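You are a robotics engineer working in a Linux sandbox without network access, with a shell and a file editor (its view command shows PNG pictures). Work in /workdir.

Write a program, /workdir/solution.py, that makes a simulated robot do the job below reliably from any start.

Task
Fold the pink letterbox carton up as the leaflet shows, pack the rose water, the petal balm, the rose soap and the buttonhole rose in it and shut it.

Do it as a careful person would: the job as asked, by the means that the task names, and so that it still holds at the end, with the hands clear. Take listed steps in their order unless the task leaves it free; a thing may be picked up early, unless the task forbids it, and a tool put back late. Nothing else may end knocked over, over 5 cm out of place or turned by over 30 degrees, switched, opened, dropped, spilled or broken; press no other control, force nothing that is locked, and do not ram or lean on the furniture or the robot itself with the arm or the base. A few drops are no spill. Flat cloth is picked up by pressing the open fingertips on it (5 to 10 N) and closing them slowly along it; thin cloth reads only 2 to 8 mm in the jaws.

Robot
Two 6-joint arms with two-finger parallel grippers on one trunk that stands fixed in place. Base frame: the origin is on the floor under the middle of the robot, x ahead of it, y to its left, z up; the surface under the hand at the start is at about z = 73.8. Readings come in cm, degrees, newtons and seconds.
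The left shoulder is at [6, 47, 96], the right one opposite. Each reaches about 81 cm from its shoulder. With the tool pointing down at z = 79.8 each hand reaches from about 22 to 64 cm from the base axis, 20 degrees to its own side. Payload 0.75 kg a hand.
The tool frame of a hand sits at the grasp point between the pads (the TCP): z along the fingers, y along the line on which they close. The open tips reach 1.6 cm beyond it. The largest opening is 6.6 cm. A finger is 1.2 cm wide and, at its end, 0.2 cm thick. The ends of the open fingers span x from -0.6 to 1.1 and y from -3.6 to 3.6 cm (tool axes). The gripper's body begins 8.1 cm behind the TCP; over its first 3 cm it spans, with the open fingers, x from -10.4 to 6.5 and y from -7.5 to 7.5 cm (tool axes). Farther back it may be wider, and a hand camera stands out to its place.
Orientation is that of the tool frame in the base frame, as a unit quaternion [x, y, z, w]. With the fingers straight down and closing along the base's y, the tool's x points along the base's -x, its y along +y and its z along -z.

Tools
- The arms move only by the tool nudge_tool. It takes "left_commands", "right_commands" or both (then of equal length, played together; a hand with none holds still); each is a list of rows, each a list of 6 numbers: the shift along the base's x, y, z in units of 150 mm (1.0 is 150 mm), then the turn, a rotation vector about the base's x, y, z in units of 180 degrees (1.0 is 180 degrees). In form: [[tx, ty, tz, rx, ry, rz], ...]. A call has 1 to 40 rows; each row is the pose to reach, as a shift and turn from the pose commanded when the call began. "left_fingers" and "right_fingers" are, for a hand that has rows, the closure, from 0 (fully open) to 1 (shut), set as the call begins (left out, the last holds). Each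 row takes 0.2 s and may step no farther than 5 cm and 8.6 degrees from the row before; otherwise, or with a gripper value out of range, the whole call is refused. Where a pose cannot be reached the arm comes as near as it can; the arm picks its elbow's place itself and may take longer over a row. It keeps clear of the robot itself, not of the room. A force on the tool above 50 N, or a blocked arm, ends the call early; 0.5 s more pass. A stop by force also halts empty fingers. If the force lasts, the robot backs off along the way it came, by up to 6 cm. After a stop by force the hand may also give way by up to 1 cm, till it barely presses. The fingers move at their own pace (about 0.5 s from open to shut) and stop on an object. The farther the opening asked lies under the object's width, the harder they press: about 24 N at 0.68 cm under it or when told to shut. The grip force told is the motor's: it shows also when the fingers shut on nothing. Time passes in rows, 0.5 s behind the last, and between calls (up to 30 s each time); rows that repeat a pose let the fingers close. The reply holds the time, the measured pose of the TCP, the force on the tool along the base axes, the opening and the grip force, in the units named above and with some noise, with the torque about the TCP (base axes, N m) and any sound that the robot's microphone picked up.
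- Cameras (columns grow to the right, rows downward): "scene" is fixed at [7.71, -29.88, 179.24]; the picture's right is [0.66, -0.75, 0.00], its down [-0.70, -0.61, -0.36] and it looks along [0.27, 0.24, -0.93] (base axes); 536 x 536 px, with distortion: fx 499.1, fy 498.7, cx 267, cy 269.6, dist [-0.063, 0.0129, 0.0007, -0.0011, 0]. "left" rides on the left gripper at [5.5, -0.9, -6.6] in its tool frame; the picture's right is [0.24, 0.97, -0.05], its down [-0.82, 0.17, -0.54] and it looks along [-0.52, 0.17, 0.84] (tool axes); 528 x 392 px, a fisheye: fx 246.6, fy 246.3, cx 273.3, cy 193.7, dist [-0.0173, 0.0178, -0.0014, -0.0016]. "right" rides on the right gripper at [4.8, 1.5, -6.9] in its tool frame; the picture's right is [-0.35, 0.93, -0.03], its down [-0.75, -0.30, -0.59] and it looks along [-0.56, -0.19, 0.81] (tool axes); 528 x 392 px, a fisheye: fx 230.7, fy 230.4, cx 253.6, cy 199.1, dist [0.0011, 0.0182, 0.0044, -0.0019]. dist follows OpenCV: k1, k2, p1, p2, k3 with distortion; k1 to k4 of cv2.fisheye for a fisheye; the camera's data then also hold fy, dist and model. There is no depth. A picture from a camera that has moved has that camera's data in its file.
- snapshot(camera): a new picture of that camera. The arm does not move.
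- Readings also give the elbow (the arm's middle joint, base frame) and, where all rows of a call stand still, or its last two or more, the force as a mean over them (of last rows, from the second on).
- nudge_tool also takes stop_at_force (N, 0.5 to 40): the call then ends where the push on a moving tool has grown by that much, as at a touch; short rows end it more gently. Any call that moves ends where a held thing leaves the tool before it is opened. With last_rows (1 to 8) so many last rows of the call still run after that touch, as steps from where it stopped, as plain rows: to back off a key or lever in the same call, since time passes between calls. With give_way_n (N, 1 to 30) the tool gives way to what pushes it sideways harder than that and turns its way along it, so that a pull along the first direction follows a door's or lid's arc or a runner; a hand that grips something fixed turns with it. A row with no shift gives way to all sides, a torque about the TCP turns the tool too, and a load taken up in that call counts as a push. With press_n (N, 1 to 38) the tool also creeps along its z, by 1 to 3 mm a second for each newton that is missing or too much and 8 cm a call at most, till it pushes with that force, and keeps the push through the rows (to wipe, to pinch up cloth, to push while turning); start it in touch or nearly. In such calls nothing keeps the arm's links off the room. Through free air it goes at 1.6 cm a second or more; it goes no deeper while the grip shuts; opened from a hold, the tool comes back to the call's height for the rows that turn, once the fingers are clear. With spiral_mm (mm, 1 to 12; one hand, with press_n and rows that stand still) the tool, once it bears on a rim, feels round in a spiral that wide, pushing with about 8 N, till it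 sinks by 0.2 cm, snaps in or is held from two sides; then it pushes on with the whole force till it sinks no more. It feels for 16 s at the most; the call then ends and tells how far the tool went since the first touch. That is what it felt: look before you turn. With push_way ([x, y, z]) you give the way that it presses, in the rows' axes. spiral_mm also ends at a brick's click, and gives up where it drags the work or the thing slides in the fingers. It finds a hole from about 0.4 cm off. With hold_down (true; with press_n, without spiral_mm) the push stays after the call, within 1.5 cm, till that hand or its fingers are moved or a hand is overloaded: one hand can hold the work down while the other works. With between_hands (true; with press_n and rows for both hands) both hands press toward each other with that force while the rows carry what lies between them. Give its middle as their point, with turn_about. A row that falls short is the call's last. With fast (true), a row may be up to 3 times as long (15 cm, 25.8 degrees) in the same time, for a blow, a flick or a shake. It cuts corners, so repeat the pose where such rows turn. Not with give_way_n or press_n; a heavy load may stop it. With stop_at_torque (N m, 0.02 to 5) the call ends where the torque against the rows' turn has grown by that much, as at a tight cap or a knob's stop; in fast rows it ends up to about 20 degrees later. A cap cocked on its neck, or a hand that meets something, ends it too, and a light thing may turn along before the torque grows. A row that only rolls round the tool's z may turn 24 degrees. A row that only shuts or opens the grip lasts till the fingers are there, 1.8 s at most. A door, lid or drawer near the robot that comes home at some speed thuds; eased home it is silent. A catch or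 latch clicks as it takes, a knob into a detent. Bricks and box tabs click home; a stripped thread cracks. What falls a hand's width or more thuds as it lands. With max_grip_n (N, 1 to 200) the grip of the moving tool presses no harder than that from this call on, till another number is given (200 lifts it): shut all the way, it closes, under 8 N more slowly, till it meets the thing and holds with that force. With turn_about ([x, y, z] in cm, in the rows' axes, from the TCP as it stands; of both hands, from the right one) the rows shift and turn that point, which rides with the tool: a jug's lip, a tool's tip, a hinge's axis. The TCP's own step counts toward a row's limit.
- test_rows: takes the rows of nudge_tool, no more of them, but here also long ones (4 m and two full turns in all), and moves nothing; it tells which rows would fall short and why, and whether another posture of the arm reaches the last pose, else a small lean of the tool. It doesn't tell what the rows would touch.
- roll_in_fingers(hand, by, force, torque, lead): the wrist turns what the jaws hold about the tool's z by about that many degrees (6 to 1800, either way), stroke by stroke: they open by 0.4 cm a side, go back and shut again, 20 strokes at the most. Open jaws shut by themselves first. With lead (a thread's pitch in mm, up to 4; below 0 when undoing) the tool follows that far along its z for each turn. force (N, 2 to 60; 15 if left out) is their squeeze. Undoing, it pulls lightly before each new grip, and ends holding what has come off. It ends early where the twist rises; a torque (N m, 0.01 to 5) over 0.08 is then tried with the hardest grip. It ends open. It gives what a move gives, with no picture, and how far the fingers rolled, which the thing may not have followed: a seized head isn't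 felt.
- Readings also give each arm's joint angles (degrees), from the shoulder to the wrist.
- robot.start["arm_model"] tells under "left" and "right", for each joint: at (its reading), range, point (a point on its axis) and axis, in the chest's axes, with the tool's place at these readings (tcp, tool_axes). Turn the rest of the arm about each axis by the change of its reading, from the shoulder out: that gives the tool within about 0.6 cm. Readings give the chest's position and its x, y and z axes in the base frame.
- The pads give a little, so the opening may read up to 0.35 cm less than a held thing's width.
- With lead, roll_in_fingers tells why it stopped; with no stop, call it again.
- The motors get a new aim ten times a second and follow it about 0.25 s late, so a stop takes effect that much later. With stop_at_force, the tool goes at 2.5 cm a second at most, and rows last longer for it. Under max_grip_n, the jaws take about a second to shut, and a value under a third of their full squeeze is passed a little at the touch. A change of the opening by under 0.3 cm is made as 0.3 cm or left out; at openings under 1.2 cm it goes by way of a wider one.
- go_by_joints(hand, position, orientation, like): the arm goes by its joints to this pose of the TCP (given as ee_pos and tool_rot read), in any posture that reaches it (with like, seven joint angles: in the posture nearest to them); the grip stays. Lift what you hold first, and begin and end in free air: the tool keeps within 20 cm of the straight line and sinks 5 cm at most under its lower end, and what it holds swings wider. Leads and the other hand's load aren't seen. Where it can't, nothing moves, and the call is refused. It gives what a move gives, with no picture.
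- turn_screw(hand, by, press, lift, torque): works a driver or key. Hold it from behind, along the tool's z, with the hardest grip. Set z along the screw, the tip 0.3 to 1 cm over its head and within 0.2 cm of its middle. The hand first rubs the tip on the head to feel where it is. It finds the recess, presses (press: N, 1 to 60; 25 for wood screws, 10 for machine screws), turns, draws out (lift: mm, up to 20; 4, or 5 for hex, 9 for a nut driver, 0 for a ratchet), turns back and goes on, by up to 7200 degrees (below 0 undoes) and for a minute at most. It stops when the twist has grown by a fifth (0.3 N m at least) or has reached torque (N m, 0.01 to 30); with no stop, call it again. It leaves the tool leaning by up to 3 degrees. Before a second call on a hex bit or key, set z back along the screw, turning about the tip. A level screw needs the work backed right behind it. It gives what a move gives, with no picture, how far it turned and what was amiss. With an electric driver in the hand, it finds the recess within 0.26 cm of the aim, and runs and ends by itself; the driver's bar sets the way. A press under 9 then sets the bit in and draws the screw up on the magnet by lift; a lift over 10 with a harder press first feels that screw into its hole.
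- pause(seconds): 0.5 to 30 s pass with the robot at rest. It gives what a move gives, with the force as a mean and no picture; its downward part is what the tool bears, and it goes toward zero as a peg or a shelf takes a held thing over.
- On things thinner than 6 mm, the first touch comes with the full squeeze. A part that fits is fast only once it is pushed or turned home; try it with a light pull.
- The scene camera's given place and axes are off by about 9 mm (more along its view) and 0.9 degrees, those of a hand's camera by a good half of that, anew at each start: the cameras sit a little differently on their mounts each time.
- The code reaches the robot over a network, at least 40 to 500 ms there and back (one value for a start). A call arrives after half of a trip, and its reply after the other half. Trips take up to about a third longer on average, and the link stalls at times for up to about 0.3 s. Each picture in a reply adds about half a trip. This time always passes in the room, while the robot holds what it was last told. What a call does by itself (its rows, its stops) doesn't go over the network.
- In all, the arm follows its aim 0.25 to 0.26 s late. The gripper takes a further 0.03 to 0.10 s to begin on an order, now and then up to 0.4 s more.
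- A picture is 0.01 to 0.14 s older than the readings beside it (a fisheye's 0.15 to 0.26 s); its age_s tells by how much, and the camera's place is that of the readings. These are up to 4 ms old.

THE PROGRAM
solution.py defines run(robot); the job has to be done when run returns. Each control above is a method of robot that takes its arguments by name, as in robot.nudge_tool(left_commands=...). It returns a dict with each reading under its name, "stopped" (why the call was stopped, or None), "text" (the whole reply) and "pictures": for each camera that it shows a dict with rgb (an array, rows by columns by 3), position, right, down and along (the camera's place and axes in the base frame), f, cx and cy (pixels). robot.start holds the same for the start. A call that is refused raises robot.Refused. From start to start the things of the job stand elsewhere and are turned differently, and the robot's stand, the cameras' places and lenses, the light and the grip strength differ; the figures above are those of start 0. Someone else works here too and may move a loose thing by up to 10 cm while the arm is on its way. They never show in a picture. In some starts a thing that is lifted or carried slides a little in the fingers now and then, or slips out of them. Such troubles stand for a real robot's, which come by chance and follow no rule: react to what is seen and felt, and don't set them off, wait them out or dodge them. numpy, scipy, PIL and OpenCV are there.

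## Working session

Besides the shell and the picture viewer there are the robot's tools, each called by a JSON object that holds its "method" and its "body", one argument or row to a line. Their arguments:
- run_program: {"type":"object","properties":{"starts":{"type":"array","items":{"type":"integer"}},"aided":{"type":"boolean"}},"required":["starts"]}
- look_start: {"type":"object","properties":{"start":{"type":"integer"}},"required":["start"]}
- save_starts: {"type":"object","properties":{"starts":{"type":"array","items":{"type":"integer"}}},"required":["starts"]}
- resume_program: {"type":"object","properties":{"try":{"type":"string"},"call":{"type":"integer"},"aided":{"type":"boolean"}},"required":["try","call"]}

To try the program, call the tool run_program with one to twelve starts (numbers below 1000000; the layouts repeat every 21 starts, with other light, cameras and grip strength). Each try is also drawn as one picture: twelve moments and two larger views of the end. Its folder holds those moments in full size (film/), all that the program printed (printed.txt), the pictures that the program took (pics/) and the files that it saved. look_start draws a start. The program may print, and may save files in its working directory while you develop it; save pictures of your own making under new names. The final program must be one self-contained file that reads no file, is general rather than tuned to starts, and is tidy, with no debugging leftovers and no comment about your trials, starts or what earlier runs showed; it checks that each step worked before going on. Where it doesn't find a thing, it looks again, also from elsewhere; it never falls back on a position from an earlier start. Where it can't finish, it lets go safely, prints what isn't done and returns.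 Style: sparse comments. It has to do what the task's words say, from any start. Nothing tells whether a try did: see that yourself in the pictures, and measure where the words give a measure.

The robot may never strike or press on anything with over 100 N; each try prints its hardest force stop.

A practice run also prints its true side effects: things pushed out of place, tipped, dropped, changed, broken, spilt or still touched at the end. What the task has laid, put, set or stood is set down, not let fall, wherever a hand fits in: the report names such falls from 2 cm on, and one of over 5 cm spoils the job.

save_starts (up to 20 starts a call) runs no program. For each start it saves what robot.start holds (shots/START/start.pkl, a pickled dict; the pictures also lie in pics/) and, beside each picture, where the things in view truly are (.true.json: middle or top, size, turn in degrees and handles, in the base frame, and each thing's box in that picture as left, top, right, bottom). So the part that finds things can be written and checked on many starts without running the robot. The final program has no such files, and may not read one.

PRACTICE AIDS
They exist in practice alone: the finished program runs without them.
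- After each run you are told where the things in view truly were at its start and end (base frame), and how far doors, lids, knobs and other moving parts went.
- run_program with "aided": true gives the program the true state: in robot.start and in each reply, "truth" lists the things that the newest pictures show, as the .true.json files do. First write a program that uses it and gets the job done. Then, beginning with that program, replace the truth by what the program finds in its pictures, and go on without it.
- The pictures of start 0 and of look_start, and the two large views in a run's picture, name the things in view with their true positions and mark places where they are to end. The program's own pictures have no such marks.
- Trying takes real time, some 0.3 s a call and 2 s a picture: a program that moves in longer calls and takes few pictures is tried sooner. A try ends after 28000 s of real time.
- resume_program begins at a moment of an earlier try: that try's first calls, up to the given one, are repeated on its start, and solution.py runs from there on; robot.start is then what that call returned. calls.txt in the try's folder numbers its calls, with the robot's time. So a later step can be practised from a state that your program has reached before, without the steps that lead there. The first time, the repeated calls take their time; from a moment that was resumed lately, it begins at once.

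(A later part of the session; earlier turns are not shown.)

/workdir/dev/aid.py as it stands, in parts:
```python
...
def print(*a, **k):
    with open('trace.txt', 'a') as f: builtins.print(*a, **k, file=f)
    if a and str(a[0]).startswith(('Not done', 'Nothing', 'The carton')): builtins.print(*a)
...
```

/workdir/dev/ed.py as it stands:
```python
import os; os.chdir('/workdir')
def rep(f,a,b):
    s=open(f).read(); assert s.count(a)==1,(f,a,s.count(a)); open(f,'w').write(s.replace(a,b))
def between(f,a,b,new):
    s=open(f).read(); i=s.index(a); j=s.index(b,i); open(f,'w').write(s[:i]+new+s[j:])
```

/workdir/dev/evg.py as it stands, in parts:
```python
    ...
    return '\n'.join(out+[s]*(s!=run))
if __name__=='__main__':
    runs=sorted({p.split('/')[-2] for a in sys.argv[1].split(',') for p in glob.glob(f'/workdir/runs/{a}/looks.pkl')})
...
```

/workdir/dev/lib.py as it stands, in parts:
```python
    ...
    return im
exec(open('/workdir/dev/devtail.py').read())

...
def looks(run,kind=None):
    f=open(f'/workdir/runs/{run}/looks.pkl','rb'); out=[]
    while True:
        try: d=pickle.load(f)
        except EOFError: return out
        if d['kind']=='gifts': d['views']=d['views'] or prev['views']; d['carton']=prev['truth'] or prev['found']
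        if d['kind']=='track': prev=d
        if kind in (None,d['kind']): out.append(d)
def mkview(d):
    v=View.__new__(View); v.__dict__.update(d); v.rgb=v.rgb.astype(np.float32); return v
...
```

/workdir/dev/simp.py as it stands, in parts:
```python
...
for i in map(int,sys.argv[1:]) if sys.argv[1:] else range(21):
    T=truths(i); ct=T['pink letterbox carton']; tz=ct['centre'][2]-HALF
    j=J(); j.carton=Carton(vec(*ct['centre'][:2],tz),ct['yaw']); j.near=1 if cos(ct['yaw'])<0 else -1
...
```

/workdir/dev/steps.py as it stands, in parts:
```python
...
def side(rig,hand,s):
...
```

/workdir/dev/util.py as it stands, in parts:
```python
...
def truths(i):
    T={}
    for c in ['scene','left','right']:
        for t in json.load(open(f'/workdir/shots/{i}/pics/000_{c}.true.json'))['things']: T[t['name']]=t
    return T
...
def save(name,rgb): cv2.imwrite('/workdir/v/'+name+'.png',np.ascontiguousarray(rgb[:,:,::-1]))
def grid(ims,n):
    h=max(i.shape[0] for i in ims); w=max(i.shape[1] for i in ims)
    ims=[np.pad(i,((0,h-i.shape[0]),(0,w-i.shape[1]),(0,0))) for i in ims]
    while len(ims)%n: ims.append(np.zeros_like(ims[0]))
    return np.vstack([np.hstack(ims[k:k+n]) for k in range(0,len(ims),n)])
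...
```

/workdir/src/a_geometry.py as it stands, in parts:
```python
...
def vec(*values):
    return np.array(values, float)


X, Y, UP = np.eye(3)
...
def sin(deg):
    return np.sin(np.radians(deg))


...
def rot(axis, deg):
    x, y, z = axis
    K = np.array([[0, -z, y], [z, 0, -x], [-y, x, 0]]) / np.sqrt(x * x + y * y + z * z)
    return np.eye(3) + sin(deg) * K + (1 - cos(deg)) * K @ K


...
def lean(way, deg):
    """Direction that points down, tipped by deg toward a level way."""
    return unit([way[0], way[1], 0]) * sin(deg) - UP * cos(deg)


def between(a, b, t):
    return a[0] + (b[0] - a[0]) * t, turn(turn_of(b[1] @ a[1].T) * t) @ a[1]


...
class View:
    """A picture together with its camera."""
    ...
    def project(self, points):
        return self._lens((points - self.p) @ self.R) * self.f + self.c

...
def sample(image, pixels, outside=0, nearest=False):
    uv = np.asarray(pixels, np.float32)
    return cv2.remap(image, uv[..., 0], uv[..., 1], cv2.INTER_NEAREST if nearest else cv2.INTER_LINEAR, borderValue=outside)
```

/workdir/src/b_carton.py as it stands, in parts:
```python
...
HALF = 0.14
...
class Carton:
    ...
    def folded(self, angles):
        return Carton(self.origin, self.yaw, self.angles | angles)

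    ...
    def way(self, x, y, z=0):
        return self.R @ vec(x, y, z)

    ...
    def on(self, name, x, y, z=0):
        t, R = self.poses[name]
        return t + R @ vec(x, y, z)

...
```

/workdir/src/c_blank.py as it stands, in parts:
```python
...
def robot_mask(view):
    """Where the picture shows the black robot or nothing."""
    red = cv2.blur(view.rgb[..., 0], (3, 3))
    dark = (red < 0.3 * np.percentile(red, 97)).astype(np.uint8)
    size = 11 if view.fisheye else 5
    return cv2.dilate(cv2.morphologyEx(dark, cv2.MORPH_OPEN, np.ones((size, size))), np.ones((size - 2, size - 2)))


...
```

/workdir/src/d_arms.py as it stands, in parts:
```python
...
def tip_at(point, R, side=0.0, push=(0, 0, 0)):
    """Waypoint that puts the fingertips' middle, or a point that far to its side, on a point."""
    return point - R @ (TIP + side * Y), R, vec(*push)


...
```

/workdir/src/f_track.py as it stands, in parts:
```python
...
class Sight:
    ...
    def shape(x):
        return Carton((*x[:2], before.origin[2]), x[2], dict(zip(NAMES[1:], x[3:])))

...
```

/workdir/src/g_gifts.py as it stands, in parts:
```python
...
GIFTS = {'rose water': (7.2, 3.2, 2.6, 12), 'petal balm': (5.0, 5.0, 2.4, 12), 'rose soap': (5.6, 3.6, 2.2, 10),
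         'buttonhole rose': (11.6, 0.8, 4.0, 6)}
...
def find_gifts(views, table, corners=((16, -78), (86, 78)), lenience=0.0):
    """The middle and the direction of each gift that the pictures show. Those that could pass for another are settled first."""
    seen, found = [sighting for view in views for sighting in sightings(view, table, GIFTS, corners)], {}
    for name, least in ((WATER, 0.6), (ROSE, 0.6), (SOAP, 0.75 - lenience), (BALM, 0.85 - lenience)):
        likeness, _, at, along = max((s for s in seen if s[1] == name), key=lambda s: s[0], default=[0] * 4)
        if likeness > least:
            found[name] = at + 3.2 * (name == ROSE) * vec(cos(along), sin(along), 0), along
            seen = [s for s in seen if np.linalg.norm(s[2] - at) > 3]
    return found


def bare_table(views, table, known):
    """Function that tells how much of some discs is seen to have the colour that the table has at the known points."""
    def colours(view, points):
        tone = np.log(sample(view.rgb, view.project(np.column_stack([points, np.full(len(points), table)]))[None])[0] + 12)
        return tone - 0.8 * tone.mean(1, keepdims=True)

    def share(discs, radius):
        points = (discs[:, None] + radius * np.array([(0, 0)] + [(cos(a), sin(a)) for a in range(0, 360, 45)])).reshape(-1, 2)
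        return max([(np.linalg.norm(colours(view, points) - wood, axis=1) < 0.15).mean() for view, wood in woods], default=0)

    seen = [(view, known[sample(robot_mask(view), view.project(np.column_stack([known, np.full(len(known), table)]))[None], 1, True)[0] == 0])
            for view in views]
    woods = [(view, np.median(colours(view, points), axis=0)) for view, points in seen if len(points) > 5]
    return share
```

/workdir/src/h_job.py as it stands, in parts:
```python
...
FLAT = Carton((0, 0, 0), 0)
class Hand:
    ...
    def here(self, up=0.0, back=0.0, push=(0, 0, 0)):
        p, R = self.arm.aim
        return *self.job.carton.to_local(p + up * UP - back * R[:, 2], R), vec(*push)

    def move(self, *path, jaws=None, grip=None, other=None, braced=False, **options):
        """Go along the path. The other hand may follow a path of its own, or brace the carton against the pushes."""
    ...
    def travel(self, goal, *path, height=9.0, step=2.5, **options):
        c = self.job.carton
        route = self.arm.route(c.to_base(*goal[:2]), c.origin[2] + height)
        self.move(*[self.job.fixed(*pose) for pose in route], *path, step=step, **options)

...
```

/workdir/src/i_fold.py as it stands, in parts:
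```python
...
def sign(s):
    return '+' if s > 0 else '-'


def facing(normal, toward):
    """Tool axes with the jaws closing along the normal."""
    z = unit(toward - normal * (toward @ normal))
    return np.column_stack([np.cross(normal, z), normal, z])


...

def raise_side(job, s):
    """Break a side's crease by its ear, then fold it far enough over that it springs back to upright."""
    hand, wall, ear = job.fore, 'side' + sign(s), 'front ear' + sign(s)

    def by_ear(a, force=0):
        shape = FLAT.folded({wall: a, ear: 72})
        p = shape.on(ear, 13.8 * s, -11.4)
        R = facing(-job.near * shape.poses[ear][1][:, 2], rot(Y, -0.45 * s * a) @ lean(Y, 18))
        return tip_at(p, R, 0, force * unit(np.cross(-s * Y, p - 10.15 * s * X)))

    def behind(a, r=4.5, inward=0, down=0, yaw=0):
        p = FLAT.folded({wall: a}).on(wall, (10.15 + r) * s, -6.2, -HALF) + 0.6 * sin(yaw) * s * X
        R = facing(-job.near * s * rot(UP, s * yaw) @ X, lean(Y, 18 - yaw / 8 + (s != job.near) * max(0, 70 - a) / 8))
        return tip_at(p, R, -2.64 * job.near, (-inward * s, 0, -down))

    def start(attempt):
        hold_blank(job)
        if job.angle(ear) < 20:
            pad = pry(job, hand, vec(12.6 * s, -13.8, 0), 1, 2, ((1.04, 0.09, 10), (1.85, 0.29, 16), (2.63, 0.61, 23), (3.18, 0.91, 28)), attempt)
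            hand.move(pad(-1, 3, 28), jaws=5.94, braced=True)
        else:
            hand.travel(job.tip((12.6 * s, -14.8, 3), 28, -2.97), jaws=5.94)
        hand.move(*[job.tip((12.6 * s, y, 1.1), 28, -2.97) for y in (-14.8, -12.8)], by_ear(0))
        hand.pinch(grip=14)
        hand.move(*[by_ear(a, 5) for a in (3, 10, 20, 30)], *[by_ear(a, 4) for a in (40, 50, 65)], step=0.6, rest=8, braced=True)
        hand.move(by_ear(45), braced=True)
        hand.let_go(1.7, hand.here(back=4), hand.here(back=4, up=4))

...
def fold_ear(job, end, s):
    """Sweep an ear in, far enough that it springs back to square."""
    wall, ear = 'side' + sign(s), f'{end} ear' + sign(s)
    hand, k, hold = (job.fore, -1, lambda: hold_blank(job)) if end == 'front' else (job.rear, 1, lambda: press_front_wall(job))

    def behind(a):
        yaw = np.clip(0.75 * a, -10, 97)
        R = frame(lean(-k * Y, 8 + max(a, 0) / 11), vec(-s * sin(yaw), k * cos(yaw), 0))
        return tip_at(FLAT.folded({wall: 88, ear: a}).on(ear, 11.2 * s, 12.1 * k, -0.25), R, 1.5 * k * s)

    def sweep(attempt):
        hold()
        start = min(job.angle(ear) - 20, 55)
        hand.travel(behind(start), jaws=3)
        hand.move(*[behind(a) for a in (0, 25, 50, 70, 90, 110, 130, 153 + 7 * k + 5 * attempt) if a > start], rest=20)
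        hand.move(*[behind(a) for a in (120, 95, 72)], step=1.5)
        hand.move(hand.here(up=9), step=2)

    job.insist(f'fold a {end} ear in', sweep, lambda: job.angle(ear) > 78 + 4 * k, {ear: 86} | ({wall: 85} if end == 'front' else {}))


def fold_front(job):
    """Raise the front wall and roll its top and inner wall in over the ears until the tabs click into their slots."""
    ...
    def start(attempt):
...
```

View /workdir/runs/097_start5/film.png

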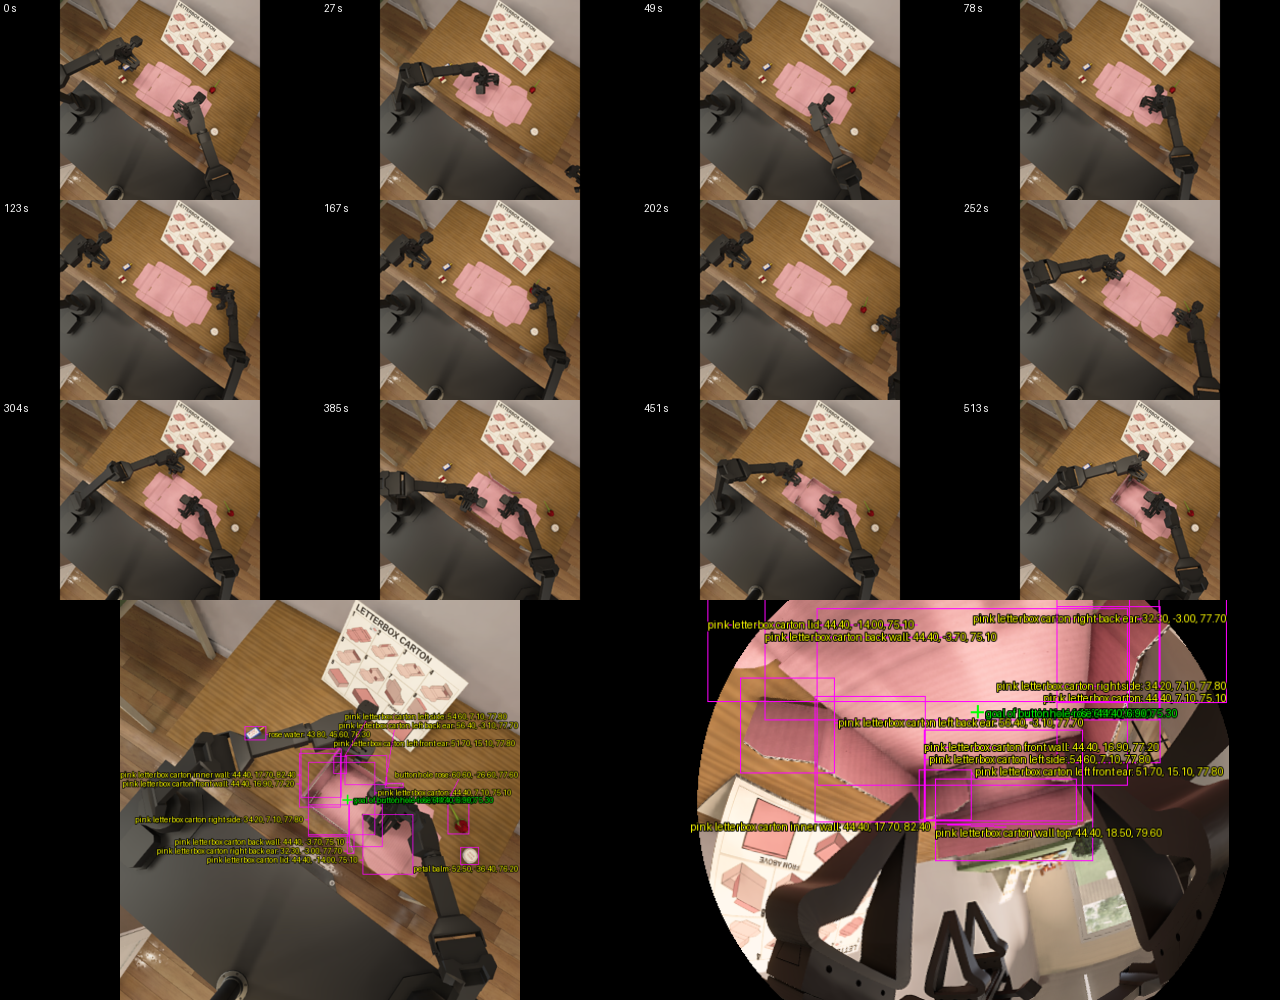

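```bash
cd /workdir && python3 - <<'P'
import sys; sys.path.insert(0,'/workdir/dev')
from ed import *
f='src/i_fold.py'
between(f,"    def behind(a, r=4.5, inward=0, down=0, yaw=0):","    def start(attempt):","")
rep(f,'''def raise_side(job, s):
    """Break a side's crease by its ear, then fold it far enough over that it springs back to upright."""
    hand, wall, ear = job.fore, 'side' + sign(s), 'front ear' + sign(s)
''','''def behind_side(job, s, a, r=4.5, inward=0, down=0, yaw=0):
    """Waypoint with the open jaws astride a side that stands at an angle, and the outer pad on it."""
    wall = 'side' + sign(s)
    p = FLAT.folded({wall: a}).on(wall, (10.15 + r) * s, -6.2, -HALF) + 0.6 * sin(yaw) * s * X
    R = facing(-job.near * s * rot(UP, s * yaw) @ X, lean(Y, 18 - yaw / 8 + (s != job.near) * max(0, 70 - a) / 8))
    return tip_at(p, R, -2.64 * job.near, (-inward * s, 0, -down))


def raise_side(job, s):
    """Break a side's crease by its ear, then fold it far enough over that it springs back to upright."""
    hand, wall, ear, behind = job.fore, 'side' + sign(s), 'front ear' + sign(s), partial(behind_side, job, s)
''')
rep(f,'''        hand.move(*[behind(a) for a in (120, 95, 72)], step=1.5)
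        hand.move(hand.here(up=9), step=2)
''','''        hand.move(*[behind(a) for a in (120, 95, 72)], step=1.5)
        if end == 'front':
            # The sweep leans the side out, which would lift the ear's tip into the inner wall's way.
            hand.travel(behind_side(job, s, 70, 5.8), height=9, step=2, jaws=5.3)
            hand.move(*[behind_side(job, s, a, 4.2, push) for a, push in ((72, 0), (100, 3), (100, 3), (72, 0))], braced=True)
        hand.move(hand.here(up=9), step=2)
''')
rep(f,"({wall: 85} if end","({wall: 88} if end")
P
head -14 src/a_geometry.py; cd dev; export OMP_NUM_THREADS=1 OPENBLAS_NUM_THREADS=1; cat sg.py; python3 sg.py 088_start1 205 234 right balm | cut -c1-170
```

```text
"""Folds the letterbox carton, packs the four gifts in it and shuts it."""
import re
from functools import lru_cache

import cv2
import numpy as np
from numpy.lib.stride_tricks import sliding_window_view
from scipy.optimize import least_squares
from scipy.spatial.transform import Rotation

HANDS = ('left', 'right')
SIDE = {'left': 1, 'right': -1}
REACH = 59.2
OPEN = 6.6
import sys
from lib import *
run,a,b,h,g=sys.argv[1],int(sys.argv[2]),int(sys.argv[3]),sys.argv[4],next(n for n in GIFTS if n.endswith(sys.argv[5]))
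ref=pickle.load(open(sorted(glob.glob(f"/workdir/runs/{run}/ck_*.pkl") or glob.glob(f"/workdir/runs/0[89]?_{run.split('_')[1]}/ck_*.pkl"))[0],'rb'))[0]['ref'][0]
for n,name,last,arms,t in log(run):
    if a<=n<=b:
        sent,aim,pose=arms[h]; R=pose[1]
        print(n,name[:5],'tip',(pose[0]+R@TIP-ref).round(1),'e',(pose[0]-aim[0]).round(1),'z',R[:,2].round(2),'y',R[:,1].round(2),'F',vec(*last[h+'_ft_force']).round(),f"o{last[h+'_opening']} g{last[h+'_finger_force']}",*([t[g]['centre'],t[g]['yaw'],t[g]['tilt']] if g in t else []),'STOP'*bool(last['stopped']))
208 nudge tip [ 42.1 -33.4   7.7] e [ 0.  -0.   0.1] z [ 0.  0. -1.] y [-0.35  0.94  0.  ] F [2. 0. 3.] o6.59 g0.0 [42.7, -33.5, 75.9] 40.0 0 
210 nudge tip [ 42.2 -33.9   0.6] e [ 0.1 -0.2 -0. ] z [ 0. -0. -1.] y [-0.35  0.94 -0.  ] F [2. 0. 3.] o6.59 g0.1 [37.1, -32.3, 75.9] 42.0 0 
211 nudge tip [ 42.1 -33.8   0.4] e [-0.  -0.2 -0.2] z [-0.  0. -1.] y [-0.35  0.94  0.  ] F [3. 1. 2.] o0.0 g16.2 [37.1, -32.3, 75.9] 42.0 0 
212 go_by tip [ 42.1 -33.8   0.4] e [-0.  -0.2 -0.2] z [-0.  0. -1.] y [-0.35  0.94  0.  ] F [3. 1. 1.] o0.0 g16.9 [37.1, -32.3, 75.9] 42.0 0 
213 nudge tip [ 42.1 -33.9   0.4] e [ 0.1 -0.  -0. ] z [ 0.  0. -1.] y [-0.35  0.94  0.  ] F [1. 2. 3.] o0.0 g16.7 [37.1, -32.3, 75.9] 42.0 0 
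214 nudge tip [ 42.1 -33.9   0.3] e [-0.  -0.1 -0.1] z [ 0.  0. -1.] y [-0.35  0.94  0.  ] F [ 0. -0.  3.] o2.0 g0.0 [37.1, -32.3, 75.9] 42.0 0 
215 nudge tip [ 42.3 -33.9  10.9] e [ 0.2 -0.   0.5] z [ 0.01  0.01 -1.  ] y [-0.35  0.94  0.  ] F [-0. -0. -5.] o2.0 g0.0 [37.1, -32.3, 75.9] 42.0 0 
216 go_by tip [ 41.9 -34.   11. ] e [-0.2 -0.1  0.5] z [-0.01 -0.   -1.  ] y [-0.35  0.94  0.  ] F [-2. -1. -1.] o2.0 g0.1 [37.1, -32.3, 75.9] 42.0 0 
217 nudge tip [ 41.9 -34.   11. ] e [-0.2 -0.1 -0.5] z [-0.01 -0.   -1.  ] y [-0.35  0.94  0.  ] F [-2. -1.  0.] o2.0 g0.1 [37.1, -32.3, 75.9] 42.0 0 
218 nudge tip [ 29.5 -44.6  30.4] e [-0.2 -0.   0.7] z [ 0.03 -0.   -1.  ] y [ 0.  1. -0.] F [6. 1. 2.] o6.59 g0.1 [37.1, -32.3, 75.9] 42.0 0 
222 nudge tip [ 36.7 -32.2   7.8] e [ 0.  -0.   0.1] z [ 0.  0. -1.] y [-0.35  0.94  0.  ] F [2. 1. 4.] o6.59 g0.0 [37.1, -32.3, 75.9] 42.0 0 
224 nudge tip [ 36.4 -32.1   0.8] e [0.1 0.  0.2] z [-0.  0. -1.] y [-0.34  0.94  0.  ] F [ 2. -0.  3.] o6.59 g0.0 [37.1, -32.3, 75.9] 42.0 0 
225 nudge tip [ 36.4 -32.1   0.7] e [0.  0.1 0.1] z [ 0.01  0.   -1.  ] y [-0.34  0.94 -0.  ] F [-1. -0.  3.] o5.18 g9.6 [37.0, -32.1, 75.9] 42.0 0 
226 nudge tip [ 36.4 -32.1   2.2] e [0.  0.  0.4] z [ 0. -0. -1.] y [-0.34  0.94 -0.  ] F [-1. -1. -6.] o5.18 g10.1 [37.1, -32.1, 77.4] 42.0 0 
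227 nudge tip [ 47.9 -41.6   7.1] e [ 0.1 -0.  -0.1] z [-0. -0. -1.] y [ 0.  1. -0.] F [-8. -1.  0.] o5.18 g9.5 [48.6, -41.4, 82.3] 22.0 0 
231 nudge tip [ 47.9 -41.6   0.6] e [ 0.  -0.1 -0. ] z [-0.  0. -1.] y [0. 1. 0.] F [2. 1. 2.] o5.18 g9.9 [48.6, -41.5, 75.9] 22.0 0 
232 nudge tip [ 48.1 -41.7  10.1] e [ 0.2 -0.1  0.4] z [ 0.01 -0.   -1.  ] y [ 0.01  1.   -0.  ] F [-1. -0. -5.] o6.17 g0.2 [45.7, -29.6, 1.9] 6.0 180 
233 nudge tip [ 29.5 -44.6  30.4] e [-0.2 -0.   0.6] z [ 0.02 -0.   -1.  ] y [ 0.  1. -0.] F [7. 2. 2.] o6.58 g0.0 [45.7, -29.6, 1.9] 6.0 180 
```

```bash
cd /workdir && sed -i 's/from functools import lru_cache/from functools import lru_cache, partial/' src/a_geometry.py && cd dev && export OMP_NUM_THREADS=1 OPENBLAS_NUM_THREADS=1; cat util.py | head -34; sed -n '/^class View/,$p' ../src/a_geometry.py; grep -n "def parked" -A6 ../src/*.py; grep -n "def robot_mask" -A12 ../src/*.py
```

```text
import numpy as np, cv2, json, pickle, glob, os
from scipy.spatial.transform import Rotation as Rot
np.set_printoptions(precision=2, suppress=True, linewidth=170)
def loadpic(path):
    d=json.load(open(path[:-4]+'.json'))
    for k in('position','right','down','along','dist'): d[k]=np.array(d[k],float)
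    d['rgb']=cv2.imread(path)[:,:,::-1].copy()
    return d
def proj(pic,P):
    R=np.array([pic['right'],pic['down'],pic['along']])
    c=(P-pic['position'])@R.T
    d=pic['dist']
    if pic['model']=='fisheye':
        r=np.hypot(c[...,0],c[...,1])+1e-9; t=np.arctan2(r,c[...,2]); t2=t*t
        s=t*(1+t2*(d[0]+t2*(d[1]+t2*(d[2]+t2*d[3]))))/r
        x,y=c[...,0]*s,c[...,1]*s
    else:
        a,b=c[...,0]/c[...,2],c[...,1]/c[...,2]; r2=a*a+b*b
        k=1+r2*(d[0]+r2*(d[1]+r2*d[4]))
        x=a*k+2*d[2]*a*b+d[3]*(r2+2*a*a); y=b*k+d[2]*(r2+2*b*b)+2*d[3]*a*b
    return np.stack([pic['f']*x+pic['cx'],pic['fy']*y+pic['cy']],-1)
def truths(i):
    T={}
    for c in ['scene','left','right']:
        for t in json.load(open(f'/workdir/shots/{i}/pics/000_{c}.true.json'))['things']: T[t['name']]=t
    return T
def start(i): return pickle.load(open(f'/workdir/shots/{i}/start.pkl','rb'))
def save(name,rgb): cv2.imwrite('/workdir/v/'+name+'.png',np.ascontiguousarray(rgb[:,:,::-1]))
def grid(ims,n):
    h=max(i.shape[0] for i in ims); w=max(i.shape[1] for i in ims)
    ims=[np.pad(i,((0,h-i.shape[0]),(0,w-i.shape[1]),(0,0))) for i in ims]
    while len(ims)%n: ims.append(np.zeros_like(ims[0]))
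    return np.vstack([np.hstack(ims[k:k+n]) for k in range(0,len(ims),n)])
def lastrun(k=-1): return sorted(glob.glob('/workdir/runs/*'),key=lambda s:int(os.path.basename(s).split('_')[0]))[k]
class View:
    """A picture together with its camera."""

    def __init__(self, picture):
        self.rgb = np.asarray(picture['rgb'], np.float32)
        self.p = vec(*picture['position'])
        self.R = Rotation.from_matrix(np.column_stack([picture[k] for k in ('right', 'down', 'along')])).as_matrix()
        self.f = vec(picture['f'], picture.get('fy', picture['f']))
        self.c = vec(picture['cx'], picture['cy'])
        self.fisheye = picture.get('model') == 'fisheye'
        self.dist = np.r_[picture.get('dist', []), np.zeros(5)]

    def moved(self, shift, rotvec, about):
        other = View.__new__(View)
        other.__dict__.update(self.__dict__)
        R = turn(rotvec)
        other.p, other.R = R @ (self.p - about) + about + shift, R @ self.R
        return other

    def _lens(self, c):
        d = self.dist
        if self.fisheye:
            r = np.hypot(c[..., 0], c[..., 1]) + 1e-9
            t = np.minimum(np.arctan2(r, c[..., 2]), 1.6)
            return c[..., :2] * (t * (1 + t ** 2 * (d[0] + t ** 2 * (d[1] + t ** 2 * (d[2] + t ** 2 * d[3])))) / r)[..., None]
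        depth = np.maximum(c[..., 2], 1e-3)
        a, b = c[..., 0] / depth, c[..., 1] / depth
        r2 = np.minimum(a * a + b * b, 2.0)
        k = 1 + r2 * (d[0] + r2 * (d[1] + r2 * d[4]))
        return np.stack([a * k + 2 * d[2] * a * b + d[3] * (r2 + 2 * a * a), b * k + d[2] * (r2 + 2 * b * b) + 2 * d[3] * a * b], -1)

    def project(self, points):
        return self._lens((points - self.p) @ self.R) * self.f + self.c

    def rays(self, pixels):
        goal = (np.asarray(pixels, float) - self.c) / self.f
        m = goal.copy()
        for _ in range(8):
            r = np.linalg.norm(m, axis=-1, keepdims=True) + 1e-9
            c = np.concatenate([m * np.sin(r) / r, np.cos(r)] if self.fisheye else [m, np.ones_like(r)], -1)
            m = m + goal - self._lens(c)
        return (c / np.linalg.norm(c, axis=-1, keepdims=True)) @ self.R.T

    def on_level(self, pixels, z):
        d = self.rays(pixels)
        return self.p + d * ((z - self.p[2]) / np.minimum(d[..., 2:], -1e-3))


def sample(image, pixels, outside=0, nearest=False):
    uv = np.asarray(pixels, np.float32)
    return cv2.remap(image, uv[..., 0], uv[..., 1], cv2.INTER_NEAREST if nearest else cv2.INTER_LINEAR, borderValue=outside)


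../src/e_calibrate.py:8:def parked(hand, x=30, y=45):
../src/e_calibrate.py-9-    return vec(x, y * SIDE[hand], 106), DOWN
../src/e_calibrate.py-10-
../src/e_calibrate.py-11-
../src/e_calibrate.py-12-def survey_poses(hand, carton):
../src/e_calibrate.py-13-    middle = carton.at(0, 6, 0)
../src/e_calibrate.py-14-    middle[1] = SIDE[hand] * min(SIDE[hand] * middle[1], 6)
../src/c_blank.py:3:def robot_mask(view):
../src/c_blank.py-4-    """Where the picture shows the black robot or nothing."""
../src/c_blank.py-5-    red = cv2.blur(view.rgb[..., 0], (3, 3))
../src/c_blank.py-6-    dark = (red < 0.3 * np.percentile(red, 97)).astype(np.uint8)
../src/c_blank.py-7-    size = 11 if view.fisheye else 5
../src/c_blank.py-8-    return cv2.dilate(cv2.morphologyEx(dark, cv2.MORPH_OPEN, np.ones((size, size))), np.ones((size - 2, size - 2)))
../src/c_blank.py-9-
../src/c_blank.py-10-
../src/c_blank.py-11-def find_blank(view, table):
../src/c_blank.py-12-    """Coarse pose of the blank, by matching its outline with a top view of the table."""
../src/c_blank.py-13-    xs, ys = np.arange(-10, 100, 0.5), np.arange(-85, 85, 0.5)
../src/c_blank.py-14-    ground = np.stack([*np.meshgrid(xs, ys), np.full((len(ys), len(xs)), table)], -1)
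../src/c_blank.py-15-    pixels = view.project(ground)
```

```bash
cd /workdir/dev && export OMP_NUM_THREADS=1 OPENBLAS_NUM_THREADS=1; cat > vt.py <<'P'
from lib import *
def topview(views,table,cell=0.4):
    xs,ys=np.arange(85,10,-cell),np.arange(85,-85,-cell)
    G=np.stack([*np.meshgrid(xs,ys,indexing='ij'),np.full((len(xs),len(ys)),table)],-1)
    out=np.zeros(G.shape,np.float32); have=np.zeros(G.shape[:2],bool)
    for v in views:
        px=v.project(G); ok=(sample(robot_mask(v),px,1,True)==0)&~have
        out[ok]=sample(v.rgb,px)[ok]; have|=ok
    im=out.astype(np.uint8)
    for y in range(-80,81,20): cv2.line(im,(int((85-y)/cell),0),(int((85-y)/cell),5),(0,255,0))
    for x in (20,40,60,80): cv2.line(im,(0,int((85-x)/cell)),(5,int((85-x)/cell)),(0,255,0))
    return im
if __name__=='__main__':
    ims=[]
    for i in range(21):
        s=start(i); T=truths(i); table=T['pink letterbox carton']['centre'][2]-0.14
        im=topview([View(s['pictures'][c]) for c in ('scene','right','left')],table)
        cv2.putText(im,str(i),(8,20),0,0.6,(0,255,0),2); ims.append(im)
    save('a',grid(ims,3))
P
python3 vt.py
```

```text
(no output)
```

View /workdir/v/a.png

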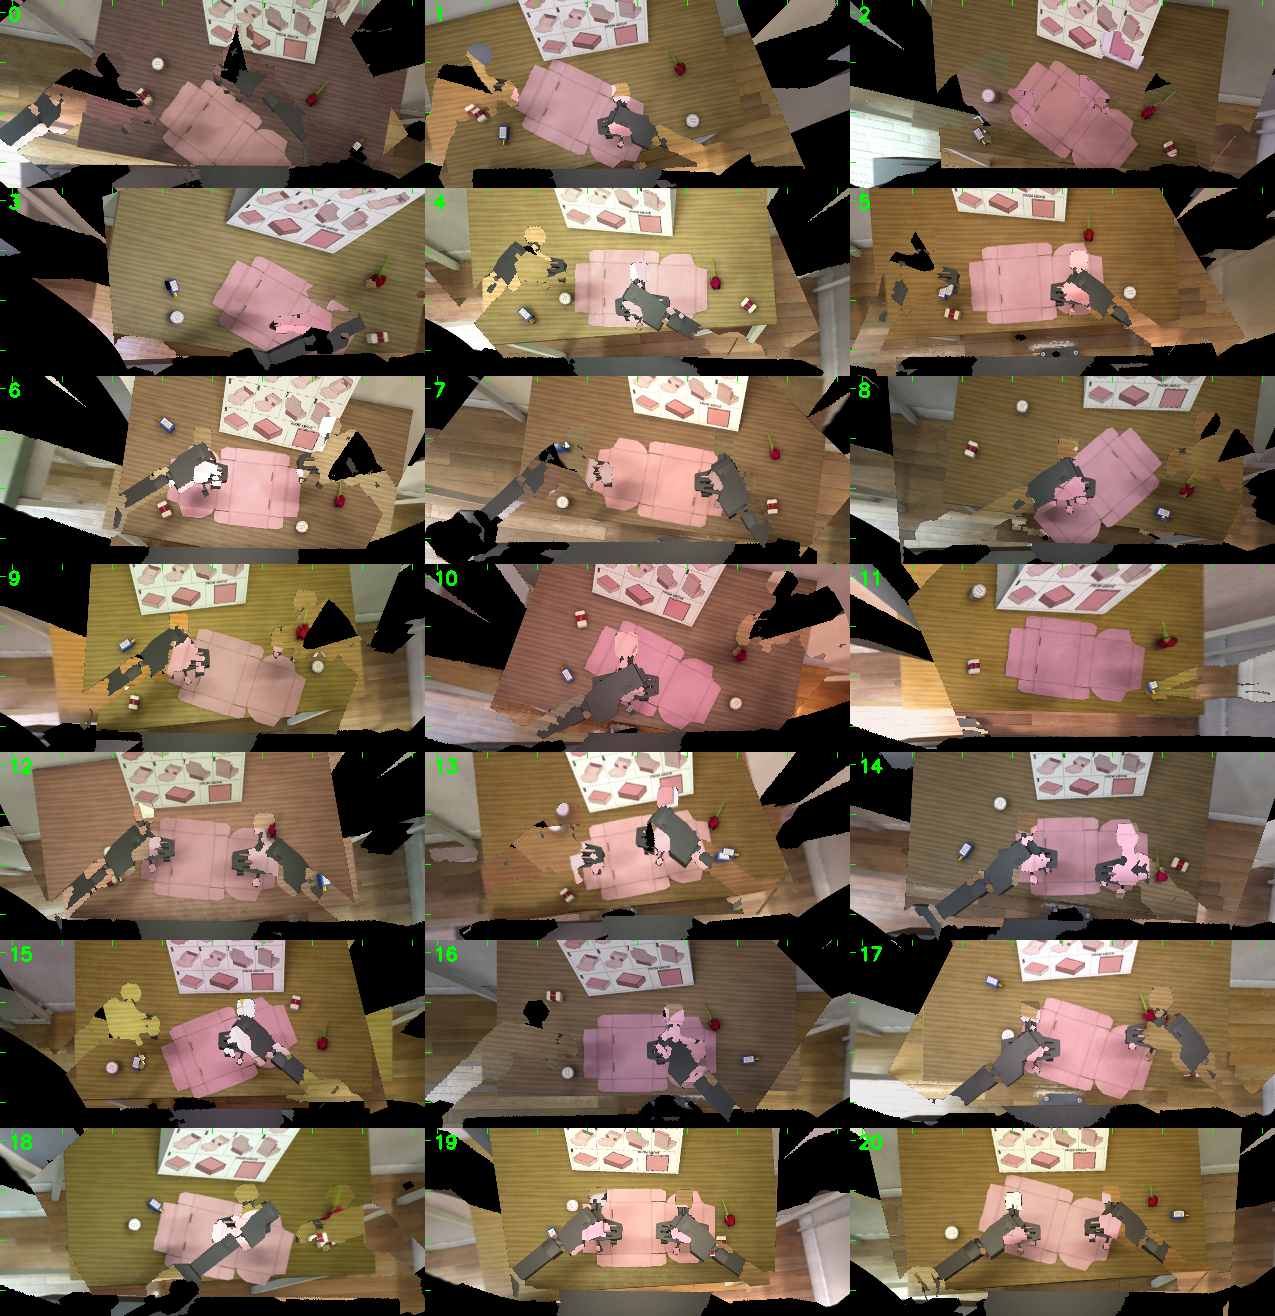

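```bash
cd /workdir/dev && export OMP_NUM_THREADS=1 OPENBLAS_NUM_THREADS=1; python3 - <<'P'
from vt import *
ims=[]
for run in ['088_start1','088_start0','088_start5','088_start6','088_start7','088_start16','085_start2','085_start8']:
    L=[d for d in looks(run,'gifts') if len(d['views'])==3]
    d=L[0]; V=[mkview(v) for v in d['views']]; table=d['carton'][0][2]
    for v in V: ims.append(topview([v],table))
    cv2.putText(ims[-3],run,(8,20),0,0.6,(0,255,0),2)
save('a',grid(ims,3))
P
```

```text
(no output)
```

View /workdir/v/a.png

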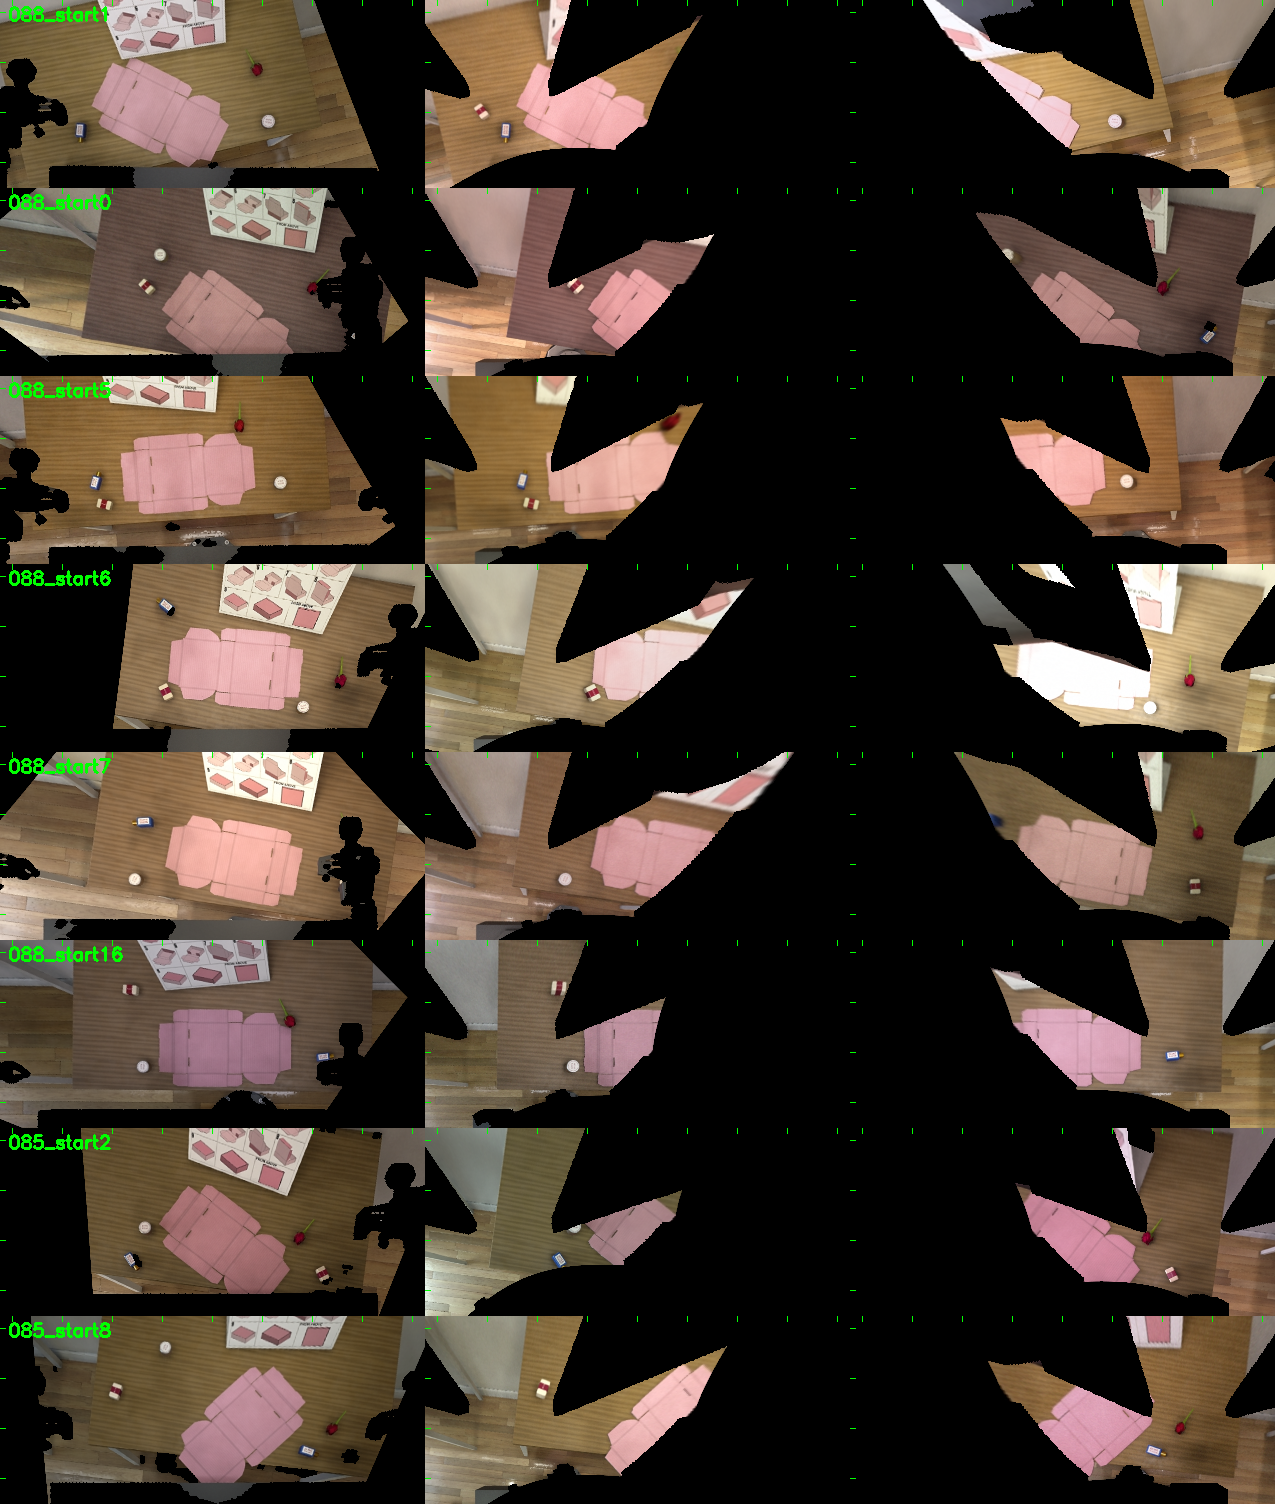

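```bash
cd /workdir && python3 - <<'P'
import sys; sys.path.insert(0,'/workdir/dev')
from ed import *
rep('src/g_gifts.py',"def bare_table(",'''def find_table(views, table, things):
    """The table's two ends and its near edge, each as outward normal and distance: the first long edges beyond the things on it."""
    ground = np.stack(np.meshgrid(np.arange(12, 72, 0.5), np.arange(-95, 95, 0.5), table, indexing='ij'), -1)[:, :, 0]
    points, slopes = [], []
    for view in views:
        pixels = view.project(ground)
        top = cv2.GaussianBlur(np.log(sample(view.rgb, pixels) + 12), (0, 0), 1)
        seen = cv2.dilate(sample(robot_mask(view), pixels, 1, True), np.ones((5, 5))) == 0
        points.append(ground[seen, :2])
        slopes.append(np.stack(np.gradient(top - 0.6 * top.mean(2, keepdims=True), axis=(0, 1)), -1)[seen])
    points, slopes = np.vstack(points), np.vstack(slopes)

    def edge(direction, among):
        out, along = rot(UP, direction)[:2, :2].T
        steps = np.linalg.norm(slopes[among] @ out, axis=1) - 2 * np.linalg.norm(slopes[among] @ along, axis=1)
        first = (things @ out).max() + 2
        lines = np.int32(points[among] @ out - first + 1).clip(0)
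        strength = (np.bincount(lines, steps.clip(0, 0.02), 2) / (np.bincount(lines, minlength=2) + 100))[1:]
        return strength.max(), out, first + np.argmax(strength >= 0.6 * strength.max())

    def rim(yaw):
        ends = [edge(yaw + a, points[:, 0] > 28) for a in (90, -90)]
        return ends + [edge(yaw + 180, np.all([points @ out < far for _, out, far in ends], axis=0))]

    return [side[1:] for side in max(map(rim, range(-24, 25)), key=lambda sides: sum(side[0] for side in sides))]


def bare_table(''')
P
cd dev; export OMP_NUM_THREADS=1 OPENBLAS_NUM_THREADS=1; cat > vt2.py <<'P'
from vt import *
import sys
def show(views,table,things,label):
    t0=time.time(); sides=find_table(views,table,things); dt=time.time()-t0
    im=topview(views,table)
    for out,d in sides:
        a=out*d; t=vec(-out[1],out[0]); P=[((85-(a+s*t)[::-1])/0.4).astype(int) for s in (-150,150)]
        for s in np.arange(-150,150,3): cv2.circle(im,tuple(int(x) for x in ((85-(a+s*t)[::-1])/0.4)),1,(0,255,255),-1)
    cv2.putText(im,f'{label} L{sides[0][1]+sides[1][1]:.0f} {dt:.1f}s',(8,20),0,0.5,(0,255,0),2); return im
ims=[]
if sys.argv[1]=='runs':
    done=set()
    for f in sorted(glob.glob('/workdir/runs/*/looks.pkl'),reverse=True):
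        run=f.split('/')[3]; k=run.split('_')[1]
        if k in done or int(run[:3])<int(sys.argv[2]): continue
        try: L=[d for d in looks(run,'gifts') if len(d['views'])==3 and d['n']<60]
        except Exception as e: continue
        if not L: continue
        done.add(k); d=L[0]; g=d.get('truth') or d['found']
        ims.append(show([mkview(v) for v in d['views']],d['carton'][0][2],np.array([x[0][:2] for x in g.values()]+[d['carton'][0][:2]]),run))
else:
  for i in range(int(sys.argv[1]),int(sys.argv[1])+21):
    s=start(i); T=truths(i); table=T['pink letterbox carton']['centre'][2]-0.14
    ims.append(show([View(s['pictures'][c]) for c in ('scene','right','left')],table,np.array([t['centre'][:2] for n,t in T.items() if n in GIFTS or n.endswith('carton')]),i))
save('a',grid(ims,3))
P
python3 vt2.py runs 74
```

```text
(no output)
```

View /workdir/v/a.png

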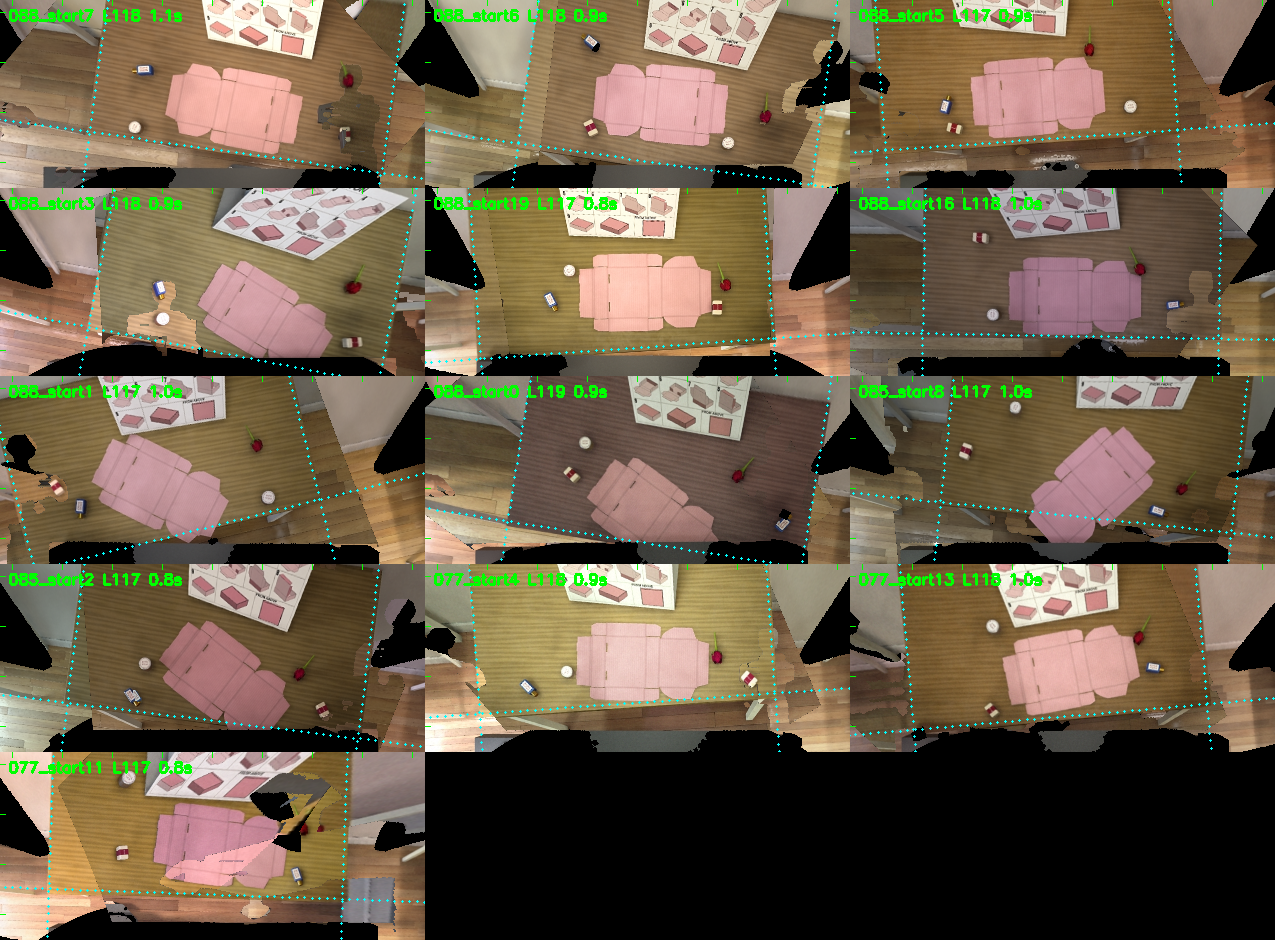

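```bash
cd /workdir/dev; export OMP_NUM_THREADS=1 OPENBLAS_NUM_THREADS=1; python3 - <<'P'
from vt import *
for k in range(21):
    row=[]
    for i in (k,k+21,k+42):
        s=start(i); T=truths(i); table=T['pink letterbox carton']['centre'][2]-0.14
        sides=find_table([View(s['pictures'][c]) for c in ('scene','right','left')],table,np.array([t['centre'][:2] for n,t in T.items() if n in GIFTS or n.endswith('carton')]))
        row.append(f"{np.degrees(np.arctan2(-sides[2][0][1],-sides[2][0][0])):4.0f} {sides[0][1]:3.0f} {sides[1][1]:3.0f} {-sides[2][1]:3.0f} L{sides[0][1]+sides[1][1]:3.0f}")
    print(k,' | '.join(row))
P
cat simp.py
```

```text
0   -8  56  67  22 L123 |   -6  55  64  18 L120 |  -10  56  63  19 L119
1    8  77  43  26 L120 |   12  75  47  26 L122 |   14  65  53  24 L117
2   -6  63  56  26 L119 |   -2  53  60  21 L113 |   -1  52  60  20 L112
3   -8  48  78  22 L126 |  -10  55  69  19 L123 |  -10  54  64  20 L117
4    2  59  55  30 L114 |    5  56  61  31 L117 |    2  60  65  33 L125
5    4  66  49  33 L115 |    5  67  50  31 L117 |    6  66  52  35 L118
6  -12  80  63  27 L143 |   -7  52  69  21 L120 |  -10  75  64  27 L139
7   -7  52  64  28 L116 |   -8  52  62  27 L115 |   -7  53  63  28 L116
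8   -0  89  71  18 L160 |   -7  52  65  29 L117 |    2  88  73  21 L161
9   -0  62  77  23 L140 |    2  60  60  25 L119 |    2  62  63  25 L124
10  -11  59  56  21 L115 |   -9  61  58  28 L119 |  -11  61  58  21 L119
11   -2  64  51  27 L115 |   -1  65  52  28 L117 |   -1  65  52  29 L117
12    4  57  59  19 L116 |    4  58  58  22 L116 |    1  60  58  18 L118
13    5  57  71  26 L128 |    6  58  68  27 L126 |    8  56  63  28 L119
14   -7  92  50  29 L142 |   -7  71  47  24 L118 |   -6  70  47  25 L117
15   -2  56  69  24 L125 |    2  54  73  26 L127 |    3  52  64  26 L116
16    1  54  63  25 L117 |   -0  55  65  28 L120 |   -0  54  64  29 L118
17   -5  92  56  26 L148 |    1  90  60  18 L151 |   -3  53  58  26 L111
18    1  56  61  26 L117 |    3  55  61  28 L115 |    1  57  60  27 L117
19    6  59  69  30 L128 |    5  64  55  19 L119 |    4  60  56  21 L115
20    5  58  60  24 L118 |   -1  62  82  21 L143 |    4  58  55  25 L113
import sys,time
from lib import *
class J: pass
def carry(j,n,spot,h):
    global out
    p=plan_grip(j,n,spot,not h)
    out+=f' {n[-4:]}'+(f'{"FAB"[h]}{j.gifts[n][0][:2].round().astype(int)}>{spot[0][:2].astype(int)}' if h<5 else '')+f'({p[0]:.0f}{p[1][0]})'; j.gifts[n]=spot
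import lib; lib.carry=carry
for i in map(int,sys.argv[1:]) if sys.argv[1:] else range(21):
    T=truths(i); ct=T['pink letterbox carton']; tz=ct['centre'][2]-HALF
    j=J(); j.carton=Carton(vec(*ct['centre'][:2],tz),ct['yaw']); j.near=1 if cos(ct['yaw'])<0 else -1
    s=start(i); j.views=[View(s['pictures']['scene'])]
    f=find_gifts([View(s['pictures'][c]) for c in ('scene','left','right')],tz)
    j.gifts={}
    for n in GIFTS:
        if n not in T:
            for k in (21,42):
                if n in truths(i+k): T[n]=truths(i+k)[n]
        if n not in T: continue
        a=T[n]['yaw']-90*(n==ROSE)
        if n==ROSE and n in f and cos(a-f[n][1])<0: a+=180
        j.gifts[n]=(vec(*T[n]['centre'][:2],tz),a)
    out=f'{i} c{j.carton.origin[:2].round()} {j.carton.yaw:.0f}:'
    t0=time.time()
    try:
        for stage in (0,1):
            d=clearance(room_needed(j,stage))
            for n in [n for n,l in j.gifts.items() for discs,r in [footprint(n,*l)] if d(discs)<r+1]:
                for _ in range(3):
                    spot=free_spot(j,n,stage)
                    if spot: break
                    fetch(j,n)
                carry(j,n,spot,stage+1)
            j.carton=work_place(j,stage)[0]
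            if stage==0: j.carton=j.carton.folded({'side+':90,'side-':90,'front ear+':90,'front ear-':90,'front':90,'top':90,'inner':90,'back ear+':-38,'back ear-':-38})
        slot=lambda L,n:(j.carton.at(*L[n][:2],.45),j.carton.yaw+L[n][2])
        L=min(arrangements(),key=lambda L:sum(min(2*EASY,plan_grip(j,n,slot(L,n))[0]) for n in j.gifts)); out+=' |'
        for n in j.gifts:
            for _ in range(3):
                if plan_grip(j,n,slot(L,n))[0]>EASY: fetch(j,n)
            carry(j,n,slot(L,n),10)
    except Missed as e: out+=f' MISSED {e}'
    print(out,f'{time.time()-t0:.0f}s')
```

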